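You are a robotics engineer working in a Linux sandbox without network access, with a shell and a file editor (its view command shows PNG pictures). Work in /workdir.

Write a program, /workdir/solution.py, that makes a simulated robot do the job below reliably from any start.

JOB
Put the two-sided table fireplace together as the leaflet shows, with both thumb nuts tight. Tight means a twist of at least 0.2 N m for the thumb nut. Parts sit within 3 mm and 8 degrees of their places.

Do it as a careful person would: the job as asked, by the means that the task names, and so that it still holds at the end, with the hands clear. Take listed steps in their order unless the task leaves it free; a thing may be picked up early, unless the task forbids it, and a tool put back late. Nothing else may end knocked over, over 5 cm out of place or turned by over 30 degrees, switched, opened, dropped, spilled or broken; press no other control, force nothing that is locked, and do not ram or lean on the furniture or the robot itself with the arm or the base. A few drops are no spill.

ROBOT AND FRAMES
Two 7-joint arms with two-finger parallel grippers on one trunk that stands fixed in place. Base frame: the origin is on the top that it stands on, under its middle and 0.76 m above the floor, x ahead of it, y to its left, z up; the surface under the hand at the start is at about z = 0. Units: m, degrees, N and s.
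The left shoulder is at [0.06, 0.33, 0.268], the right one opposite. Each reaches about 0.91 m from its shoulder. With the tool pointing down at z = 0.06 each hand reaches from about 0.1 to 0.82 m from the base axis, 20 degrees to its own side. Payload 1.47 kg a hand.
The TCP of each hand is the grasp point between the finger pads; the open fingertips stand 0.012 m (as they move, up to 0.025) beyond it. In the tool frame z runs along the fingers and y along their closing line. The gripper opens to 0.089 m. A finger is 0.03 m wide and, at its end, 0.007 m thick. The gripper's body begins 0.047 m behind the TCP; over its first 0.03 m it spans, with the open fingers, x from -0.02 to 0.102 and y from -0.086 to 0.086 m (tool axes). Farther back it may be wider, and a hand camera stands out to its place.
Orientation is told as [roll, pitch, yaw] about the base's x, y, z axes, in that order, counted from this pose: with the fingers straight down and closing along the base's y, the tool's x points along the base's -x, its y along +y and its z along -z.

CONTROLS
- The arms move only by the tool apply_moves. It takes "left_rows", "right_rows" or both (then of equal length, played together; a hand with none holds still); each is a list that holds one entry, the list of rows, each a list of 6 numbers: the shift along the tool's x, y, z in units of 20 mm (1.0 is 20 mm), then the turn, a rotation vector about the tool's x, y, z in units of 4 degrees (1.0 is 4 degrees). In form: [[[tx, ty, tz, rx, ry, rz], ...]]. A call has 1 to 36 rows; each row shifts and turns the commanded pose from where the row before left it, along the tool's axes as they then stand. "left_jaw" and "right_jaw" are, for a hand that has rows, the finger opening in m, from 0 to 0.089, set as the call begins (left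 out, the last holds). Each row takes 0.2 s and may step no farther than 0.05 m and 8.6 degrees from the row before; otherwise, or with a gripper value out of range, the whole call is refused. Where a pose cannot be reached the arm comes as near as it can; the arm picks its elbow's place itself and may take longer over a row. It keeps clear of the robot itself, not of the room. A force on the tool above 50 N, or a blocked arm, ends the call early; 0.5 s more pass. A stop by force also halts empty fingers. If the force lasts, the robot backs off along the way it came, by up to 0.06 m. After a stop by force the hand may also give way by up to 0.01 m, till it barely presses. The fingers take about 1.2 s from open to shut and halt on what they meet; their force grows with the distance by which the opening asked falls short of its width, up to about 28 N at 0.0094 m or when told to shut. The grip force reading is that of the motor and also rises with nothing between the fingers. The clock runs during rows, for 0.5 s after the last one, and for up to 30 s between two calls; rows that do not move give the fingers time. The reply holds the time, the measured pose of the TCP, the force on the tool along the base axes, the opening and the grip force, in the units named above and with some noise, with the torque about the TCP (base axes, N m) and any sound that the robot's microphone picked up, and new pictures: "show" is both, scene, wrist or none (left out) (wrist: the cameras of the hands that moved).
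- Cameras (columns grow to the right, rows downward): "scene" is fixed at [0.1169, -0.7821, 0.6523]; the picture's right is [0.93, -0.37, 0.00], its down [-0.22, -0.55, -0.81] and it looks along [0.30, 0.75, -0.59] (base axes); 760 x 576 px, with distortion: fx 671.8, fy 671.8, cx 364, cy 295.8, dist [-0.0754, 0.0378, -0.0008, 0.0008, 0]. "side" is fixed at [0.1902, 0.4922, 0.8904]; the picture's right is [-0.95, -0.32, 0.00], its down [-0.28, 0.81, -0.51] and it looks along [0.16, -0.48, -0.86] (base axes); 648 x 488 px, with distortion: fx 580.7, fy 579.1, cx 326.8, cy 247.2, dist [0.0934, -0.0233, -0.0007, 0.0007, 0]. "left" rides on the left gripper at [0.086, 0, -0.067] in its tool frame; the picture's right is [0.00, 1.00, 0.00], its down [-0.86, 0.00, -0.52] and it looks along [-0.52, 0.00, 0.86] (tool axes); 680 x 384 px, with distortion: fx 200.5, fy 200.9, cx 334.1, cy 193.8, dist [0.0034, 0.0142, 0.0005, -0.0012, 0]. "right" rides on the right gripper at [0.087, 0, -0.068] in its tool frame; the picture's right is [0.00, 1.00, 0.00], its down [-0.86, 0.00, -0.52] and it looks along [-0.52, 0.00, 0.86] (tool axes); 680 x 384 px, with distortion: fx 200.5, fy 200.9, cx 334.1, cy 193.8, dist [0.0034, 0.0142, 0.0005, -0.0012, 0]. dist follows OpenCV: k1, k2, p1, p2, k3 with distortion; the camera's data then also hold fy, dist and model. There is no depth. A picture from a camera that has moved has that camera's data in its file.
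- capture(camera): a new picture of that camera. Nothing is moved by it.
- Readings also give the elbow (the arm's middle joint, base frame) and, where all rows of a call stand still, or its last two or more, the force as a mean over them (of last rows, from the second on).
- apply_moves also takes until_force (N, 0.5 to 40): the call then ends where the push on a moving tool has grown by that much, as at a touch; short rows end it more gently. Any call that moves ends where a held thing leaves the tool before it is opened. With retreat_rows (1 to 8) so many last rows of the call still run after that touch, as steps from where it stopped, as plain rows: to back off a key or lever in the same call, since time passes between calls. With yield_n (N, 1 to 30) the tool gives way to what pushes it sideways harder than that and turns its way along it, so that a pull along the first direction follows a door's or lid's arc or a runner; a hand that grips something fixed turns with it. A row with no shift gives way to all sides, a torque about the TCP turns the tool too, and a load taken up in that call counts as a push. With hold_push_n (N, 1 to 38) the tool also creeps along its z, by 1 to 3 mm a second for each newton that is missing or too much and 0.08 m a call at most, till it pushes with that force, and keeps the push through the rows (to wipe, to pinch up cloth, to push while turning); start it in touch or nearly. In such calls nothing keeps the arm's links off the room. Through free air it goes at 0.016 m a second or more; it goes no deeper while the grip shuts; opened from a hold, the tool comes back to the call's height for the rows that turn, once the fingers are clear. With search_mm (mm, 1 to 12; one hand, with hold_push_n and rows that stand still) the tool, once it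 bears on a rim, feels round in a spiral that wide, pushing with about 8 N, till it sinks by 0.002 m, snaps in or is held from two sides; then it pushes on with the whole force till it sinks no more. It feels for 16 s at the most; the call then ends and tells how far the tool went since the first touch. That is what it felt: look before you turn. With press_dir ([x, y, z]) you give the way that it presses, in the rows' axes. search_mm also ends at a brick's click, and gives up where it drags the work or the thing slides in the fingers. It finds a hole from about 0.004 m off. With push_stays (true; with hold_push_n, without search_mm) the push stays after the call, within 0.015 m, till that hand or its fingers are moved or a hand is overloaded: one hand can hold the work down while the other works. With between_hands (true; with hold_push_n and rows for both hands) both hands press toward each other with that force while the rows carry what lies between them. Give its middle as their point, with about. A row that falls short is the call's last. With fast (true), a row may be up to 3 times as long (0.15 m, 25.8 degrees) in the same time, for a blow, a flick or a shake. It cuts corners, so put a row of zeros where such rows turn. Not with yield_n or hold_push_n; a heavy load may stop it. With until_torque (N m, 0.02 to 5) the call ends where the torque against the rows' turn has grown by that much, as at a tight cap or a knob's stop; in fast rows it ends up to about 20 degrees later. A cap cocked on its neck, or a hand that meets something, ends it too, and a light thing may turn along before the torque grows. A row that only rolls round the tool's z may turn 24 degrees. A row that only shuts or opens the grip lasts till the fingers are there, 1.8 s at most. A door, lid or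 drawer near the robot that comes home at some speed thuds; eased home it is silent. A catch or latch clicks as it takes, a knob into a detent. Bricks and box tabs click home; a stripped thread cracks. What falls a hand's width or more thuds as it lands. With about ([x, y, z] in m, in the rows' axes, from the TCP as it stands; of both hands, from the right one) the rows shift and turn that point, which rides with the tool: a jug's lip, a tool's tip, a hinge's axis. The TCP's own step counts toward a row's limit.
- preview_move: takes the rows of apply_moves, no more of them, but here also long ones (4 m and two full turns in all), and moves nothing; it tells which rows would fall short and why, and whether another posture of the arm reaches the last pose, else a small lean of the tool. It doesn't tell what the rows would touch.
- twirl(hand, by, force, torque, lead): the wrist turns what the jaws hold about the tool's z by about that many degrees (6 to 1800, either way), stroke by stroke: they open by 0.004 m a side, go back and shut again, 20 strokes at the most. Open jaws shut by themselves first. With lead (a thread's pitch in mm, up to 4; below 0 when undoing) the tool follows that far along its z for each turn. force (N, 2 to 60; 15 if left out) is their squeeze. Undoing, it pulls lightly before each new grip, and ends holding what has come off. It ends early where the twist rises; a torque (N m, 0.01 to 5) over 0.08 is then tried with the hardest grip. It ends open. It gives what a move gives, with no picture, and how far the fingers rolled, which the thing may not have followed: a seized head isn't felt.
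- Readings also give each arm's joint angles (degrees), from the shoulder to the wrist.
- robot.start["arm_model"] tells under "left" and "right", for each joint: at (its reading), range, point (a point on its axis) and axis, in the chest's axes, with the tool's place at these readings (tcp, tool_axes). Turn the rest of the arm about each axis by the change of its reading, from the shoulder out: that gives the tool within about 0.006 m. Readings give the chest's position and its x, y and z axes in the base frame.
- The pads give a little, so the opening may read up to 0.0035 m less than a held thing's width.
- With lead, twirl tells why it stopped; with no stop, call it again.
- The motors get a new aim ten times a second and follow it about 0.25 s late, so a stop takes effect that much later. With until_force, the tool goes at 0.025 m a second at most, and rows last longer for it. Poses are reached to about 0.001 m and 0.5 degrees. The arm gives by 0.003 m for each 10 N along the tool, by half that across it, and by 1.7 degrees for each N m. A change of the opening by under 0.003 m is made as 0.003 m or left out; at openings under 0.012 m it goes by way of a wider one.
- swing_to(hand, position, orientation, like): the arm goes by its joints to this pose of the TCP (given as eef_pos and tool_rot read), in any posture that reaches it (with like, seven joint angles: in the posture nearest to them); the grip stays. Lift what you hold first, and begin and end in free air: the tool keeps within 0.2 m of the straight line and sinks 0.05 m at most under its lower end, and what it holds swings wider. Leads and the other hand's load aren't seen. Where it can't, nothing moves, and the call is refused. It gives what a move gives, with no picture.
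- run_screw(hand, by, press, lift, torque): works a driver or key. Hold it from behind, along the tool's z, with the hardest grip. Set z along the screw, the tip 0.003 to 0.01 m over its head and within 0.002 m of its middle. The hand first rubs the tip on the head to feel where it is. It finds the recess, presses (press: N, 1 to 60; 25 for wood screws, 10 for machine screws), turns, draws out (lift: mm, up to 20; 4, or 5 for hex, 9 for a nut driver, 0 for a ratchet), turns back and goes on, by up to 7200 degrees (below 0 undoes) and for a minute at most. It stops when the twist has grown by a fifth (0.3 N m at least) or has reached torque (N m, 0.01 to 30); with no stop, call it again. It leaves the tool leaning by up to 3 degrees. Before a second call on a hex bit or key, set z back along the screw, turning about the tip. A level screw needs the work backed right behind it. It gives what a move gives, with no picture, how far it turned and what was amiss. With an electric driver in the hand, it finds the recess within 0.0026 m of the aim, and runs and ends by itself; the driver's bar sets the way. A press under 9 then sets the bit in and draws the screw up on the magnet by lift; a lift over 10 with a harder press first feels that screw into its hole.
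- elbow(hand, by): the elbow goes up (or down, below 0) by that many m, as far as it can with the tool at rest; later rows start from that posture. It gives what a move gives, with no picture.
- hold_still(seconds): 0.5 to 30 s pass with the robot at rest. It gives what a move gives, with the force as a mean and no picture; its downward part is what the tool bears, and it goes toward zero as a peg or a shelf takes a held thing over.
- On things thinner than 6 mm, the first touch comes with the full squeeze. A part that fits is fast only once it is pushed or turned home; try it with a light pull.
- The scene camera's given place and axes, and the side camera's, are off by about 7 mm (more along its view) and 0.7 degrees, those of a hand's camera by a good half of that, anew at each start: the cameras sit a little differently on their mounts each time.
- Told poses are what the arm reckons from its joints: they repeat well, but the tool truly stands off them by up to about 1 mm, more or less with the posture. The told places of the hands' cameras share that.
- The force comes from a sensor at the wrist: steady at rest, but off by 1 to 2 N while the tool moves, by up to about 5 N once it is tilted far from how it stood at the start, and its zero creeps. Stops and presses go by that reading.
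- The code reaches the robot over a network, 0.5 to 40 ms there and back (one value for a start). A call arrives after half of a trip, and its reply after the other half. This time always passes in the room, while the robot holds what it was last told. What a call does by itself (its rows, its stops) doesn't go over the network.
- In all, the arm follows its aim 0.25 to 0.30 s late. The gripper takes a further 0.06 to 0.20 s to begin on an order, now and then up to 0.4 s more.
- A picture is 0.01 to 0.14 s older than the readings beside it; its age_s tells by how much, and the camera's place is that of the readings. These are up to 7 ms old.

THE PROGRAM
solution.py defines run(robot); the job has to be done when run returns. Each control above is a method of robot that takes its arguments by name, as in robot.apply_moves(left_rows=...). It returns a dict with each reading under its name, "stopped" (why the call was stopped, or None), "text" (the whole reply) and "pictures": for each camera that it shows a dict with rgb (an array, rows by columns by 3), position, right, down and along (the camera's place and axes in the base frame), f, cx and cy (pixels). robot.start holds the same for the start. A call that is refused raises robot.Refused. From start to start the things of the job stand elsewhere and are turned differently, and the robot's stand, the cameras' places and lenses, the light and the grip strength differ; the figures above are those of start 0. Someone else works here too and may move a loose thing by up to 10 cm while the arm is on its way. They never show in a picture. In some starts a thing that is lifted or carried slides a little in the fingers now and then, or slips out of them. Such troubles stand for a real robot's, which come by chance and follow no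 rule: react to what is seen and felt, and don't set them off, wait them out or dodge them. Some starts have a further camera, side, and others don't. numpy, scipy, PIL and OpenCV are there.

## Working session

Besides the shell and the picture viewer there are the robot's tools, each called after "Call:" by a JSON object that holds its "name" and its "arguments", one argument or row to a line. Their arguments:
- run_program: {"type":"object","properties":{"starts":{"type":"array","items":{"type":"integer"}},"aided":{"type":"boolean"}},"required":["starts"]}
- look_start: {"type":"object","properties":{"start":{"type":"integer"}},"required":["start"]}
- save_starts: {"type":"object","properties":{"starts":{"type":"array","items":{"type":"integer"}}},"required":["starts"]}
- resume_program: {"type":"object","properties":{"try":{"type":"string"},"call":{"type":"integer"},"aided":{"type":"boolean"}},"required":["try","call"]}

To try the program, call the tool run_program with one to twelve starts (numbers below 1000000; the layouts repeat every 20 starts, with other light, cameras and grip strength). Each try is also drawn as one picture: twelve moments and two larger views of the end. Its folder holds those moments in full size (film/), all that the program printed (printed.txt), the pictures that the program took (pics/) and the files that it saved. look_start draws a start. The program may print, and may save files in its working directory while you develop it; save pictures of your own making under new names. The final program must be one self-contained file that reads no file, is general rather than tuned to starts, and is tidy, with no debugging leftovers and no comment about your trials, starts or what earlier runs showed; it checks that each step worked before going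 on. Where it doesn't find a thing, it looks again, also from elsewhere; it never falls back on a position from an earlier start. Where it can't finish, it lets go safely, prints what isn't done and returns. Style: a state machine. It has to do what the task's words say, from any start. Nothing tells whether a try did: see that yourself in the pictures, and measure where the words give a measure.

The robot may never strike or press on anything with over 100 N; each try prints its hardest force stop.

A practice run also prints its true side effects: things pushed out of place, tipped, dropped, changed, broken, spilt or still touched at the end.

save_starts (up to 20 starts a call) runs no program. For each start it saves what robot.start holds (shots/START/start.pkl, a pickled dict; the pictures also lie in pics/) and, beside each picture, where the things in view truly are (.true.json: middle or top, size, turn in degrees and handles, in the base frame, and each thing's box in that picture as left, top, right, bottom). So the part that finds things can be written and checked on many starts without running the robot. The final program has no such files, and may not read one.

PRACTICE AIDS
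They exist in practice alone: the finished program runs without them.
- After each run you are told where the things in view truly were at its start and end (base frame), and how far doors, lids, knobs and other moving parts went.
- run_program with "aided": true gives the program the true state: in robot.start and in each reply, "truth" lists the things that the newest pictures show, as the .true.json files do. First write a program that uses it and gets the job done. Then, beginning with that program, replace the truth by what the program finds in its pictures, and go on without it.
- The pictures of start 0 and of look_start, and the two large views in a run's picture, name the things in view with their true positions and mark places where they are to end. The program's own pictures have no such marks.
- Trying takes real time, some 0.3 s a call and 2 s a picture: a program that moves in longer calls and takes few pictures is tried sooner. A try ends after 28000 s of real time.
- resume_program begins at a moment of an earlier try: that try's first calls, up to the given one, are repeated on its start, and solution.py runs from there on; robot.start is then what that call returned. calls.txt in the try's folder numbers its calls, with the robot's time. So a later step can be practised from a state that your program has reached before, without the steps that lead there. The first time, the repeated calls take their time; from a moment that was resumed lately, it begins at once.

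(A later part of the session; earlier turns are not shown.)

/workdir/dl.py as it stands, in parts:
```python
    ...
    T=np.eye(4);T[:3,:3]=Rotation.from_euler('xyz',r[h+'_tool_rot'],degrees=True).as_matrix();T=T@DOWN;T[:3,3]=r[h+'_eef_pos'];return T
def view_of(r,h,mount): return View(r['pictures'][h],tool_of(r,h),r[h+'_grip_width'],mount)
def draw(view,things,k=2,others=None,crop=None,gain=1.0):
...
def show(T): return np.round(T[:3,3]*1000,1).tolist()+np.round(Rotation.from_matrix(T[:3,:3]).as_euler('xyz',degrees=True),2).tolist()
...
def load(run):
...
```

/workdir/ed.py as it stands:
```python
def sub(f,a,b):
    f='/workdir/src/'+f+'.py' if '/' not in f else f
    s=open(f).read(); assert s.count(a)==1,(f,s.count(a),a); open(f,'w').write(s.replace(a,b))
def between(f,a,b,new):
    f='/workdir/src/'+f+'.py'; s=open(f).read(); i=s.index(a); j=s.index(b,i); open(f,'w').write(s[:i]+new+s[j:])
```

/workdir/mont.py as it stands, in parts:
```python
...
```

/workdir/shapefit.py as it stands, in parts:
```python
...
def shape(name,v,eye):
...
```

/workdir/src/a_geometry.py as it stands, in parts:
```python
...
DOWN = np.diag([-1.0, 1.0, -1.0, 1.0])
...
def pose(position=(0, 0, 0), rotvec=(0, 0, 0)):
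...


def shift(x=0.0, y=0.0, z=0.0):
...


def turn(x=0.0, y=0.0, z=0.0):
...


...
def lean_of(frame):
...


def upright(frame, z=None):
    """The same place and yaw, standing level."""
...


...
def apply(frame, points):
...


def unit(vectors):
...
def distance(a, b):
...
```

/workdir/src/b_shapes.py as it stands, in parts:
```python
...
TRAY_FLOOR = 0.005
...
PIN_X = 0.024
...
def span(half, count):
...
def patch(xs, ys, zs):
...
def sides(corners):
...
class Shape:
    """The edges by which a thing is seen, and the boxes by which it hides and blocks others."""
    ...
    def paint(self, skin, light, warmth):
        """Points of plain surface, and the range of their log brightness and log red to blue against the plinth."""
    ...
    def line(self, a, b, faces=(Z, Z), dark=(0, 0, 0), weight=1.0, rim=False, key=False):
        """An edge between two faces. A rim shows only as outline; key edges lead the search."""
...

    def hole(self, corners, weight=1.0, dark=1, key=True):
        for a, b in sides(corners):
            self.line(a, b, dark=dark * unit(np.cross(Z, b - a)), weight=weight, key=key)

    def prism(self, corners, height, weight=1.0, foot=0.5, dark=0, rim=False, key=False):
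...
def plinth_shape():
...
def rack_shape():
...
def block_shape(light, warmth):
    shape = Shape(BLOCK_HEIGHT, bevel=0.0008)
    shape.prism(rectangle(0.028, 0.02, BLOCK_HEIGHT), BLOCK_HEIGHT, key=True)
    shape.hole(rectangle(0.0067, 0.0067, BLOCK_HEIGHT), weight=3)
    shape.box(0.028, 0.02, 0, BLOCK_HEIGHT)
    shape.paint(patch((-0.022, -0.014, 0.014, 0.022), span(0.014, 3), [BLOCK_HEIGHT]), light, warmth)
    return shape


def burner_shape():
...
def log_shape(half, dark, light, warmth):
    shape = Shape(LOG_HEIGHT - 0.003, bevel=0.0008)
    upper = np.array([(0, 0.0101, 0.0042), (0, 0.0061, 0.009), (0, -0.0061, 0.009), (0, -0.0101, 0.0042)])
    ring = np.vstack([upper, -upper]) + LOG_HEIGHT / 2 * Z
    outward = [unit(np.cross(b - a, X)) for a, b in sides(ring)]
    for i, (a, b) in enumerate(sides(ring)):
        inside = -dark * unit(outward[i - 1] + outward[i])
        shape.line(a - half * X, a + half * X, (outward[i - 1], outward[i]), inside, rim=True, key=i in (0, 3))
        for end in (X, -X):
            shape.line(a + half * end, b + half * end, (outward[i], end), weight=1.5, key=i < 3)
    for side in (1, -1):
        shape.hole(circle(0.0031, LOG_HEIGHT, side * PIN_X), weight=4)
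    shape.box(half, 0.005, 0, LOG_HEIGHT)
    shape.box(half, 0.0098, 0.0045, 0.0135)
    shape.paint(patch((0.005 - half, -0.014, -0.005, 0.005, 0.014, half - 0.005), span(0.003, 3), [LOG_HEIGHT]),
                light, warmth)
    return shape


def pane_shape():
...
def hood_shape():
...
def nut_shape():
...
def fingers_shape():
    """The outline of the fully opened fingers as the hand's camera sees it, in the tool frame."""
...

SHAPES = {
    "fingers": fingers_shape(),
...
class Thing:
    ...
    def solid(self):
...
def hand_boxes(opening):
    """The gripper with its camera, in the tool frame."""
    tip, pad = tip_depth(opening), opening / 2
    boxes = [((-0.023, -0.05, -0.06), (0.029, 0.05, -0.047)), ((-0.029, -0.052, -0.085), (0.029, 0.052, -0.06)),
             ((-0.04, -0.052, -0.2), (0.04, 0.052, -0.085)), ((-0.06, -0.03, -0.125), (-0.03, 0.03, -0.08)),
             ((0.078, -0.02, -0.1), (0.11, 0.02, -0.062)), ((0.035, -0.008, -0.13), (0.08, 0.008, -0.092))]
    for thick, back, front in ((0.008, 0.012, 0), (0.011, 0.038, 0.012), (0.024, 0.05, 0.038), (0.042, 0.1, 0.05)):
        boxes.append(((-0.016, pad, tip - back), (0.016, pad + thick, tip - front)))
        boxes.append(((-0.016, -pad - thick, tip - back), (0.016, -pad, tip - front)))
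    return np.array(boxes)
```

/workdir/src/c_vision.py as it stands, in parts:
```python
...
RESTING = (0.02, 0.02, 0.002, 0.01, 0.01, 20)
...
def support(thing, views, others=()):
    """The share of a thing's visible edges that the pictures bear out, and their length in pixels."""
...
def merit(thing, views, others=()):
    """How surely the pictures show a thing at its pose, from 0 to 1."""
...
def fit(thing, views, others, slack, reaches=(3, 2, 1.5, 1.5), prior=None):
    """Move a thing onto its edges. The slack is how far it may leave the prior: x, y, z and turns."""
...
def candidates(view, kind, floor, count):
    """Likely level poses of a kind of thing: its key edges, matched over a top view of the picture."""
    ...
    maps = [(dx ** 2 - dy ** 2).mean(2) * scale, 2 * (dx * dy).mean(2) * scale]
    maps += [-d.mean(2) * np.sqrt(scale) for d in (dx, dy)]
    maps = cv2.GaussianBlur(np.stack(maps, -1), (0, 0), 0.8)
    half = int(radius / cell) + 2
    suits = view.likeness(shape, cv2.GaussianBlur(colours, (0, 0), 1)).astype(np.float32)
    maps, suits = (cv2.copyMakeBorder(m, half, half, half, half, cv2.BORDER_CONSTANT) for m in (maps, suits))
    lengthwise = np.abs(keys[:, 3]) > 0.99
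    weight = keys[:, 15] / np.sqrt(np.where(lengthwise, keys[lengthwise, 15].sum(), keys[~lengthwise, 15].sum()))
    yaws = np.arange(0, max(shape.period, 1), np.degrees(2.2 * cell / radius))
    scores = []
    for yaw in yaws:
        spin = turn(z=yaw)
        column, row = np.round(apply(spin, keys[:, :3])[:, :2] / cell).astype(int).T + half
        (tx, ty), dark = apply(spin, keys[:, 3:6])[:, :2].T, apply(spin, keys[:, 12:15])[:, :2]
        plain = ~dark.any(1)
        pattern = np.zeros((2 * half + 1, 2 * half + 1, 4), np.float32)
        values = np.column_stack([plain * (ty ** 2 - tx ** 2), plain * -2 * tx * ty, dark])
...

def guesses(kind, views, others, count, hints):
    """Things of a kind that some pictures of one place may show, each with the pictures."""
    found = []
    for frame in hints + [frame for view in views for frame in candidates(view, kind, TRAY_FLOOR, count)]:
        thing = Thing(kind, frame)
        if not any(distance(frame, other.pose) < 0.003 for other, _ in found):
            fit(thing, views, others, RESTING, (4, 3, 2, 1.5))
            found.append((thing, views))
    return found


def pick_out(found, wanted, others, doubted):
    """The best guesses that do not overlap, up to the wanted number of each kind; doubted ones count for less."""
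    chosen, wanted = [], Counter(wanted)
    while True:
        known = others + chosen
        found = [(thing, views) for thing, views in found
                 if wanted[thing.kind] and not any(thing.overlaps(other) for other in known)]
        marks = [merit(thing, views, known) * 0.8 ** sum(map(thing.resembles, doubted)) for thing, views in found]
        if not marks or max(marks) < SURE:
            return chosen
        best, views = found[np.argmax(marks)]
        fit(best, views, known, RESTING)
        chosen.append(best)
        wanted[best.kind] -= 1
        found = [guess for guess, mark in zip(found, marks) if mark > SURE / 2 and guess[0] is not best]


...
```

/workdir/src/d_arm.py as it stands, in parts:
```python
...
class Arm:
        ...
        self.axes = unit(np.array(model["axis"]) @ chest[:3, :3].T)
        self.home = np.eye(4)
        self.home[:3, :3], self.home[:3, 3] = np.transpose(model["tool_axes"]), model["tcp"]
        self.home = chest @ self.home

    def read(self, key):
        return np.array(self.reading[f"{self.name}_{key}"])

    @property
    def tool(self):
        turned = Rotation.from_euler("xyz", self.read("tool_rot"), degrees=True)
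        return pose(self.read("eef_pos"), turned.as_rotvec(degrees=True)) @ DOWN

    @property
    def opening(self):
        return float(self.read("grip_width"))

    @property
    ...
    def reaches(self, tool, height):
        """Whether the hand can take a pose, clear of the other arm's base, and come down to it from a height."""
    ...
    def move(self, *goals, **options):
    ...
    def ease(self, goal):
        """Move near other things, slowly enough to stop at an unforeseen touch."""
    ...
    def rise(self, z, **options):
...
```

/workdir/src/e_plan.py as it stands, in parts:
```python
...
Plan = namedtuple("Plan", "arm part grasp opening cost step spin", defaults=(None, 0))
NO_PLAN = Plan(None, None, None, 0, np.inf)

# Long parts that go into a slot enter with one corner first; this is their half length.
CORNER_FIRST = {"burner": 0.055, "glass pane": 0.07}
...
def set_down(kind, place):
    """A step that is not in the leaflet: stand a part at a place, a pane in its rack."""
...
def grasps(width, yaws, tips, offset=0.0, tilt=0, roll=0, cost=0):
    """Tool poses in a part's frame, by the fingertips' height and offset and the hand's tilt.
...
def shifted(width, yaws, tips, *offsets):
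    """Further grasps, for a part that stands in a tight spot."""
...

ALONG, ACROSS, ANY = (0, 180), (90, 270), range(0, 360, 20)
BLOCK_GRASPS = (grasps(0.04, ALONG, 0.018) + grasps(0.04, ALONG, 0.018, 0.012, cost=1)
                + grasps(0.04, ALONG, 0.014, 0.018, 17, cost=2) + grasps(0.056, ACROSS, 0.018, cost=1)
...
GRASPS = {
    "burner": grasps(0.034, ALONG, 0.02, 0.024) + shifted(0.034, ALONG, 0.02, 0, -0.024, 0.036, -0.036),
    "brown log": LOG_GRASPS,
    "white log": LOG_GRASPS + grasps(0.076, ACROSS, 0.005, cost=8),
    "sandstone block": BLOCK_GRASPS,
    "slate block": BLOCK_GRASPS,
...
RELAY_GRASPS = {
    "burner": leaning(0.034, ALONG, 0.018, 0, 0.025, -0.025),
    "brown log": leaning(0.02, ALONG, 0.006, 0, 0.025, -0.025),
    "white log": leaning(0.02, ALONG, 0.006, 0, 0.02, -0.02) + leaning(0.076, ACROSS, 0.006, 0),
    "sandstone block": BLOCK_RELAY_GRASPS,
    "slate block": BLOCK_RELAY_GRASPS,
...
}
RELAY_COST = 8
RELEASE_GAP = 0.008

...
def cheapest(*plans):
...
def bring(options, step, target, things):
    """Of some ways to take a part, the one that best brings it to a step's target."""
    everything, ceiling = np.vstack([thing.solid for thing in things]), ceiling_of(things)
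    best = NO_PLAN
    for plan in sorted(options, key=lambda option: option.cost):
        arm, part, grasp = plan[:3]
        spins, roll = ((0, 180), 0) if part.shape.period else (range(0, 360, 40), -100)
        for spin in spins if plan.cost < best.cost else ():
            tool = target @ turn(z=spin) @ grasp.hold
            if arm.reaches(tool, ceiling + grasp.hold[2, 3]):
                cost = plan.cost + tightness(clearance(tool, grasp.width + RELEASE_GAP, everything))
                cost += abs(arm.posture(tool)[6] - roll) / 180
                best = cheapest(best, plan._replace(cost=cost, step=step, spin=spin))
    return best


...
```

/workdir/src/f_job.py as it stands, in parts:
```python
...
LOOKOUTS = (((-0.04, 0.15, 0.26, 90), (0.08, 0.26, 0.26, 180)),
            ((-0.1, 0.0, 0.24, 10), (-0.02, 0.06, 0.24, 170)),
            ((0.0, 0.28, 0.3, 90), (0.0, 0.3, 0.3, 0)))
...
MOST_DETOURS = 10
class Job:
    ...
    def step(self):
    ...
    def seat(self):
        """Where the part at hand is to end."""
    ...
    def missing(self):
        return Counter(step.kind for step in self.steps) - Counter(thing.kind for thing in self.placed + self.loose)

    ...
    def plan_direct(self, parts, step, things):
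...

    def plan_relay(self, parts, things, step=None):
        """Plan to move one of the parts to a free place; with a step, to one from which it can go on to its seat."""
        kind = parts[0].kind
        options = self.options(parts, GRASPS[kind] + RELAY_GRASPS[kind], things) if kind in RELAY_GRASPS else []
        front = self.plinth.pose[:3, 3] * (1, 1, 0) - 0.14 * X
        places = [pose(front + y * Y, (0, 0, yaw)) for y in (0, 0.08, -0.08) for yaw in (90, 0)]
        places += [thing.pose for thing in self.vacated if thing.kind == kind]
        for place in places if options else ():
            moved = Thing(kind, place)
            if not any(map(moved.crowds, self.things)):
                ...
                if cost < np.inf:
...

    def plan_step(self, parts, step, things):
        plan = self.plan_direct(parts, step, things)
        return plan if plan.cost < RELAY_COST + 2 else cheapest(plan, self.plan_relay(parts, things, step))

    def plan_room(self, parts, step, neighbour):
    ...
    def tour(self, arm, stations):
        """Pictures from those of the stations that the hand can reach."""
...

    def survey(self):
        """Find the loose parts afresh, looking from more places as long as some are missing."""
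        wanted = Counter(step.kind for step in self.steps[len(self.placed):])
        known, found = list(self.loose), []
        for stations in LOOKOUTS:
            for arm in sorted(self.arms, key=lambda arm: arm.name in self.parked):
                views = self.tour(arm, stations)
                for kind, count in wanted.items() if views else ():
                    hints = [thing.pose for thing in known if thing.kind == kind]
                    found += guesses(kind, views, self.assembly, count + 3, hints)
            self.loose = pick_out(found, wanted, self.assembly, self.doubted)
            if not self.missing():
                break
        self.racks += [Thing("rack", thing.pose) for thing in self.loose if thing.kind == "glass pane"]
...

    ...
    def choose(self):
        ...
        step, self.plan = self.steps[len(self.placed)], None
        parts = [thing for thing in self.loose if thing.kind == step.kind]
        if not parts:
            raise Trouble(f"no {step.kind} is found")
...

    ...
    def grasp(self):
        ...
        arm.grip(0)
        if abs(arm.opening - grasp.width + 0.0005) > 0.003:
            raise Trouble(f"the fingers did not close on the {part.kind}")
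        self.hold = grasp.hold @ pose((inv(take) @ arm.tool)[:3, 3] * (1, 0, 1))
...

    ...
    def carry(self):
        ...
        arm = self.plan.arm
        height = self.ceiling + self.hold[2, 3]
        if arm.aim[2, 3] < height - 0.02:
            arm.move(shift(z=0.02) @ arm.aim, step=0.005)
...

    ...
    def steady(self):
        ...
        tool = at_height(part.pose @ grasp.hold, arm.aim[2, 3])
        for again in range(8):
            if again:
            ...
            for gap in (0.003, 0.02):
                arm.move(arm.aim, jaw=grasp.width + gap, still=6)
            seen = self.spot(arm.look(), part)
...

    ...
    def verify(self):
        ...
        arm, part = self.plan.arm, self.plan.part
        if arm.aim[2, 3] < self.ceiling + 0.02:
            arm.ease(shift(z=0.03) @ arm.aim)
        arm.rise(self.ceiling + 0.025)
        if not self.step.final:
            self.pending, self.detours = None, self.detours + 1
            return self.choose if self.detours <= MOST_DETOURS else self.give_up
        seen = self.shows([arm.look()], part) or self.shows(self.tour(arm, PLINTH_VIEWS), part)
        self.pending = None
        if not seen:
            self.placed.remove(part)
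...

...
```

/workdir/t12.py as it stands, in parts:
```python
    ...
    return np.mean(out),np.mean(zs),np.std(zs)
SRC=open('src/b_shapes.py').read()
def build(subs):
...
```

```bash
cd /workdir
cp -r src v/src_before_fallen; python3 - <<'E'
import pickle,glob,numpy as np
from collections import defaultdict
W=defaultdict(list)
for f in glob.glob('runs/01[79]*/log.pkl'):
    L=pickle.load(open(f,'rb'))
    for i,e in enumerate(L):
        if e['call']=='note' and e['note'][1]=='carry' and L[i-1]['state']=='grasp': W[e['note'][2][1]].append(round(L[i-1]['reply'][e['note'][2][0]+'_grip_width']*1e3,1))
for k,v in W.items(): print(k,sorted(set(v)))
from ed import *
sub('f_job','for again in range(8):','for again in range(12):')
sub('f_job','arm.move(arm.aim, jaw=grasp.width + gap, still=6)','arm.move(arm.aim, jaw=grasp.width + gap, still=10)')
sub('b_shapes','''    def hole(self, corners, weight=1.0, dark=1, key=True):
        for a, b in sides(corners):
            self.line(a, b, dark=dark * unit(np.cross(Z, b - a)), weight=weight, key=key)
''','''    def hole(self, corners, weight=1.0, dark=1, key=True, through=False):
        for a, b in sides(corners):
            inside = dark * unit(np.cross(Z, b - a))
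            self.line(a, b, (Z, Z), inside, weight, key=key)
            if through:
                self.line(a * (1, 1, 0), b * (1, 1, 0), (-Z, -Z), inside, weight)
''')
sub('b_shapes','BLOCK_HEIGHT), weight=3)','BLOCK_HEIGHT), weight=3, through=True)')
sub('b_shapes','side * PIN_X), weight=4)','side * PIN_X), weight=4, through=True)')
between('b_shapes','SHAPES = {','    @property\n    def solid','''def fallen(shape, spin, period=180):
    """A part's shape as it lies after falling over by a turn."""
    points = apply(spin, shape.samples[:, :3])
    half = np.ptp(points, axis=0) / 2
    frame = pose(-points.min(0) - half * (1, 1, 0)) @ spin
    result = Shape(2 * half[2] - 0.002, period, bevel=shape.bevel)
    result.samples = s = shape.samples.copy()
    s[:, :3], s[:, 3:15] = apply(frame, s[:, :3]), apply(spin, s[:, 3:15].reshape(-1, 3)).reshape(-1, 12)
    outline = (np.abs(s[:, :2]) > half[:2] - 0.0012).any(1) & ((s[:, 6:9] * s[:, 9:12]).sum(1) < 0.99)
    s[:, 17] = outline & (s[:, 2] > half[2] - 0.002) & (np.abs(s[:, 5]) < 0.9)
    for (x, radius, low, high, weight), side in itertools.product(shape.rods, (1, -1)):
        result.line(*apply(frame, patch([x + side * radius], [0], (low, high))), weight=weight)
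    result.boxes, result.solid = np.sort(apply(frame, shape.boxes), axis=1), apply(frame, shape.solid)
    result.paint(patch(span(0.85 * half[0], 7), span(0.3 * half[1], 3), [2 * half[2]]), *shape.colour)
    return result


LOGS, BLOCKS = ("brown log", "white log"), ("sandstone block", "slate block")
SHAPES = {
    "fingers": fingers_shape(),
    "plinth": plinth_shape(),
    "rack": rack_shape(),
    "burner": burner_shape(),
    "brown log": log_shape(0.05, 1, (-1.1, -0.4), (0.15, 0.4)),
    "white log": log_shape(0.038, 0, (0.1, 0.6), (-0.02, 0.11)),
    "sandstone block": block_shape((-0.3, 0.55), (0.24, 0.48)),
    "slate block": block_shape((-0.7, 0.1), (-0.2, -0.03)),
    "glass pane": pane_shape(),
    "hood": hood_shape(),
    "thumb nut": nut_shape(),
}
SHAPES["burner on its side"] = fallen(SHAPES["burner"], turn(x=90), 360)
SHAPES.update({f"{kind} on its side": fallen(SHAPES[kind], turn(x=90)) for kind in LOGS + BLOCKS})
SHAPES.update({f"{kind} on its slant": fallen(SHAPES[kind], turn(x=50), 360) for kind in LOGS})
SHAPES.update({f"{kind} on its end": fallen(SHAPES[kind], turn(x=90) @ turn(z=90)) for kind in BLOCKS})


def role_of(kind):
    """The part of the leaflet that a kind of thing is, however it lies."""
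    return kind.split(" on its ")[0]


class Thing:
    def __init__(self, kind, frame):
        self.kind, self.role, self.shape, self.pose = kind, role_of(kind), SHAPES[kind], frame

''')
sub('c_vision','yaws = np.arange(0, max(shape.period, 1),','yaws = np.arange(0, np.clip(shape.period, 1, 180),')
between('c_vision','def guesses','def pick_out','''def guesses(kind, views, others, count, hints):
    """Things of a kind that some pictures of one place may show, each with the pictures."""
    found = []
    for frame in hints + [frame for view in views for frame in candidates(view, kind, TRAY_FLOOR, count)]:
        if not any(distance(frame, other.pose) < 0.003 for other, _ in found):
            for spin in range(0, max(SHAPES[kind].period, 1), 180):
                thing = Thing(kind, frame @ turn(z=spin))
                fit(thing, views, others, RESTING, (4, 3, 2, 1.5))
                found.append((thing, views))
    return found


''')
sub('c_vision','if wanted[thing.kind] and not','if wanted[thing.role] and not')
sub('c_vision','wanted[best.kind] -= 1','wanted[best.role] -= 1')
sub('e_plan','RELAY_COST = 8\n','''
# For a part that has fallen over: how far to turn it back, so that it then drops toward upright, and by which grasps.
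RIGHTING = {"burner on its side": (52, grasps(0.03, ALONG, 0.021))}
for log in LOGS:
    RIGHTING[f"{log} on its side"] = 30, grasps(0.018, ALONG, 0.009) + shifted(0.018, ALONG, 0.009, 0.02, -0.02)
    RIGHTING[f"{log} on its slant"] = 24, grasps(0.021, ALONG, 0.0075) + shifted(0.021, ALONG, 0.0075, 0.02, -0.02)
for block in BLOCKS:
    RIGHTING[f"{block} on its side"] = 58, astride(0.056, 0.018)
    RIGHTING[f"{block} on its end"] = 58, astride(0.04, 0.03)
RELAY_COST = 8
''')
sub('e_plan','''ALONG, ACROSS, ANY = (0, 180), (90, 270), range(0, 360, 20)
''','''def astride(width, tips):
    """Grasps by the ends with the hand tilted, to tilt it the other way."""
    return [grasp for tilt in (29, -29, 20, -20) for grasp in grasps(width, ACROSS, tips, 0, tilt, cost=abs(29 - abs(tilt)))]


''')
sub('e_plan','NO_PLAN = Plan(None, None, None, 0, np.inf)\n','NO_PLAN = Plan(None, None, None, 0, np.inf)\nALONG, ACROSS, ANY = (0, 180), (90, 270), range(0, 360, 20)\n')
sub('e_plan','''spins, roll = ((0, 180), 0) if part.shape.period else (range(0, 360, 40), -100)
        for spin in spins if plan.cost < best.cost else ():
            tool = target @ turn(z=spin) @ grasp.hold
            if arm.reaches(tool, ceiling + grasp.hold[2, 3]):''','''roll = 0 if part.shape.period else -100
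        for spin in range(0, 360, part.shape.period or 40) if plan.cost < best.cost else ():
            tool = target @ turn(z=spin) @ grasp.hold
            if lean_of(tool @ DOWN) < 55 and arm.reaches(tool, ceiling + grasp.hold[2, 3]):''')
sub('b_shapes','((-0.04, -0.052, -0.2), (0.04, 0.052, -0.085))','((-0.04, -0.052, -0.28), (0.04, 0.052, -0.085))')
sub('f_job','Counter(thing.kind for thing in self.placed + self.loose)','Counter(thing.role for thing in self.placed + self.loose)')
between('f_job','    def plan_relay','    def plan_step','''    def free_places(self, kind, things):
        """Where a part may be stood: in front of the plinth, or where one like it was taken from."""
        front = self.plinth.pose[:3, 3] * (1, 1, 0) - 0.14 * X
        yaws = range(90, 90 + max(SHAPES[kind].period, 1), 90)
        places = [pose(front + y * Y, (0, 0, yaw)) for y in (0, 0.08, -0.08) for yaw in yaws]
        places += [thing.pose for thing in self.vacated if thing.role == role_of(kind)]
        return (place for place in places if not any(map(Thing(kind, place).crowds, things)))

    def plan_relay(self, parts, things, step=None):
        """Plan to move one of the parts to a free place; with a step, to one from which it can go on to its seat."""
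        kind = parts[0].kind
        options = self.options(parts, GRASPS[kind] + RELAY_GRASPS[kind], things) if kind in RELAY_GRASPS else []
        for place in self.free_places(kind, self.things) if options else ():
            plan = bring(options, set_down(kind, place), place, things)
            later = [thing for thing in things if thing is not plan.part]
            cost = plan.cost + RELAY_COST + (self.plan_direct([Thing(kind, place)], step, later).cost if step else 0)
            if cost < np.inf:
                return plan._replace(cost=cost)
        return NO_PLAN

    def plan_righting(self, parts, things):
        """Plan to set a fallen part down on one edge, past the point from which it drops toward upright."""
        part, best = parts[0], NO_PLAN
        angle, choices = RIGHTING[part.kind]
        options, others = self.options([part], choices, things), [thing for thing in things if thing is not part]
        for place in self.free_places(part.kind, others) if options else ():
            edge = place @ turn(x=-angle)
            edge = shift(z=place[2, 3] - Thing(part.kind, edge).solid[:, 2].min()) @ edge
            best = cheapest(best, bring(options, set_down(part.kind, edge), edge, others))
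        return best

''')
sub('f_job','''    def plan_step(self, parts, step, things):
        plan = self.plan_direct''','''    def plan_step(self, parts, step, things):
        if parts[0].kind in RIGHTING:
            return self.plan_righting(parts, things)
        plan = self.plan_direct''')
sub('f_job','''        parts = [thing for thing in self.loose if thing.kind == step.kind]
        if not parts:''','''        parts = [thing for thing in self.loose if thing.role == step.kind]
        parts = [thing for thing in parts if thing.kind == step.kind] or parts[:1]
        if not parts:''')
between('f_job','    def survey','            self.loose = pick_out','''    def survey(self):
        """Find the loose parts afresh, from more places as long as some are missing; after a setback, fallen ones too."""
        wanted = Counter(step.kind for step in self.steps[len(self.placed):])
        known, found = list(self.loose), []
        upset = {thing.role for thing in known if thing.kind in RIGHTING} | set(list(wanted)[:self.detours > 0])
        kinds = list(wanted) + [kind for kind in RIGHTING if role_of(kind) in upset]
        for stations in LOOKOUTS:
            for arm in sorted(self.arms, key=lambda arm: arm.name in self.parked):
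                views = self.tour(arm, stations)
                for kind in kinds if views else ():
                    hints = [thing.pose for thing in known if thing.kind == kind]
                    found += guesses(kind, views, self.assembly, wanted[role_of(kind)] + 3, hints)
''')
sub('f_job','''        if arm.aim[2, 3] < self.ceiling + 0.02:
            arm.ease(shift(z=0.03) @ arm.aim)
        arm.rise(self.ceiling + 0.025)
        if not self.step.final:
            self.pending, self.detours = None, self.detours + 1
            return self.choose if self.detours <= MOST_DETOURS else self.give_up
''','''        if arm.aim[2, 3] < self.ceiling + 0.02:
            arm.ease(shift(z=0.03) @ arm.aim if self.step.final else arm.aim @ shift(z=-0.04))
        arm.rise(self.ceiling + 0.025)
        if not self.step.final:
            self.pending, self.detours, part.pose = None, self.detours + 1, upright(part.pose)
            if self.detours > MOST_DETOURS:
                return self.give_up
            return self.survey if part.kind in RIGHTING else self.choose
''')
sub('f_job','''        if abs(arm.opening - grasp.width + 0.0005) > 0.003:
            raise''','''        if abs(arm.opening - grasp.width) > (0.0013 if part.role in LOGS else 0.003):
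            self.doubted.append(part)
            raise''')
sub('f_job','''        height = self.ceiling + self.hold[2, 3]
        if arm.aim''','''        height = self.ceiling + self.hold[2, 3] + 0.02 * (self.step.kind in RIGHTING)
        if arm.aim''')
E
cat > t42.py <<'E'
# survey replay with fallen kinds: t42.py run first last role -> best merits
exec(open('dl.py').read())
L,C=load(sys.argv[1]); a,b,role=int(sys.argv[2]),int(sys.argv[3]),sys.argv[4]
S=[e for e in C if a<=e['n']<=b and e['state']=='survey']; groups=[S[i:i+2] for i in range(0,len(S),2)]; ims=[]
for g in groups:
    views=[e['view'] for e in g]; A=g[0]['T'][:1+g[0]['step']]; R=[]
    for k in SHAPES:
        if role_of(k)==role:
            F=guesses(k,views,A,5,[]); M=sorted([(merit(t,views,A),support(t,views,A)[0],i) for i,(t,_) in enumerate(F)])[::-1][:int(sys.argv[5]) if len(sys.argv)>5 else 1]
            for m,s,i in M:
                if m>.35: print(g[0]['n'],g[0]['hand'][0],k[len(role):].ljust(14),round(m,2),round(s,2),show(F[i][0].pose)[:3],show(F[i][0].pose)[5]); R.append((m,F[i][0]))
    if R: t=max(R,key=lambda r:r[0])[1]; ims+=[draw(v,[t],4,A,crop=400,gain=1.2) for v in views]
if ims: cv2.imwrite('v/m.png',np.hstack(ims[:4]))
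E
python3 t42.py 016_start1 120 140 "white log"
```

```text
burner [33.8, 33.9, 34.0]
brown log [19.9, 20.0, 20.1]
white log [19.9, 20.0, 20.1]
sandstone block [39.9, 40.0, 40.2, 55.9, 56.0, 56.2]
slate block [39.9, 40.0, 40.2]
glass pane [6.2, 6.4, 6.5, 6.6, 6.7, 6.8, 6.9]
hood [35.9, 36.0, 36.1]
thumb nut [25.5, 25.6, 25.7, 25.9, 26.0, 26.1, 26.2, 26.9]
124 r  on its side   0.48 0.48 [528.8, -233.7, 2.5] 91.64
124 r  on its slant  0.42 0.42 [599.3, -226.8, 5.0] 92.13
131 l  on its slant  0.36 0.36 [434.5, 81.4, 0.7] -0.6
137 l  on its side   0.6 0.6 [191.4, -203.7, 4.4] 39.32
137 l  on its slant  0.55 0.78 [318.9, -67.4, 5.0] -90.15Traceback (most recent call last):
  File "/workdir/t42.py", line 13, in <module>
    if ims: cv2.imwrite('v/m.png',np.hstack(ims[:4]))
                                  ~~~~~~~~~^^^^^^^^^
    return _nx.concatenate(arrs, 1, dtype=dtype, casting=casting)
           ~~~~~~~~~~~~~~~^^^^^^^^^^^^^^^^^^^^^^^^^^^^^^^^^^^^^^^
ValueError: all the input array dimensions except for the concatenation axis must match exactly, but along dimension 0, the array at index 0 has size 400 and the array at index 1 has size 1536
```

```bash
cd /workdir && cat build.sh && wc -l src/*.py && ls
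```

```text
#!/bin/bash
cd /workdir; cat src/[a-w]_*.py "$@" > solution.py; python3 -m py_compile solution.py && wc -l solution.py
   92 src/a_geometry.py
  318 src/b_shapes.py
  366 src/c_vision.py
  186 src/d_arm.py
  174 src/e_plan.py
  537 src/f_job.py
    2 src/g_run.py
 1675 total
__pycache__
build.sh
dl.py
dv.py
ed.py
kin.py
lg.py
mont.py
o1.py
o2.py
pics
runs
shapefit.py
shots
solution.py
src
start0
t1.py
t10.py
t11.py
t12.py
t13.py
t14.py
t15.py
t16.py
t17.py
t18.py
t19.py
t2.py
t20.py
t21.py
t22.py
t23.py
t24.py
t25.py
t26.py
t27.py
t28.py
t29.py
t3.py
t30.py
t31.py
t32.py
t33.py
t34.py
t35.py
t36.py
t37.py
t38.py
t39.py
t4.py
t40.py
t41.py
t42.py
t5.py
t6.py
t7.py
t8.py
t9.py
truth.py
v
x_near.py
x_nut.py
x_pane.py
x_probe.py
x_rec.py
x_run.py
x_survey.py
```

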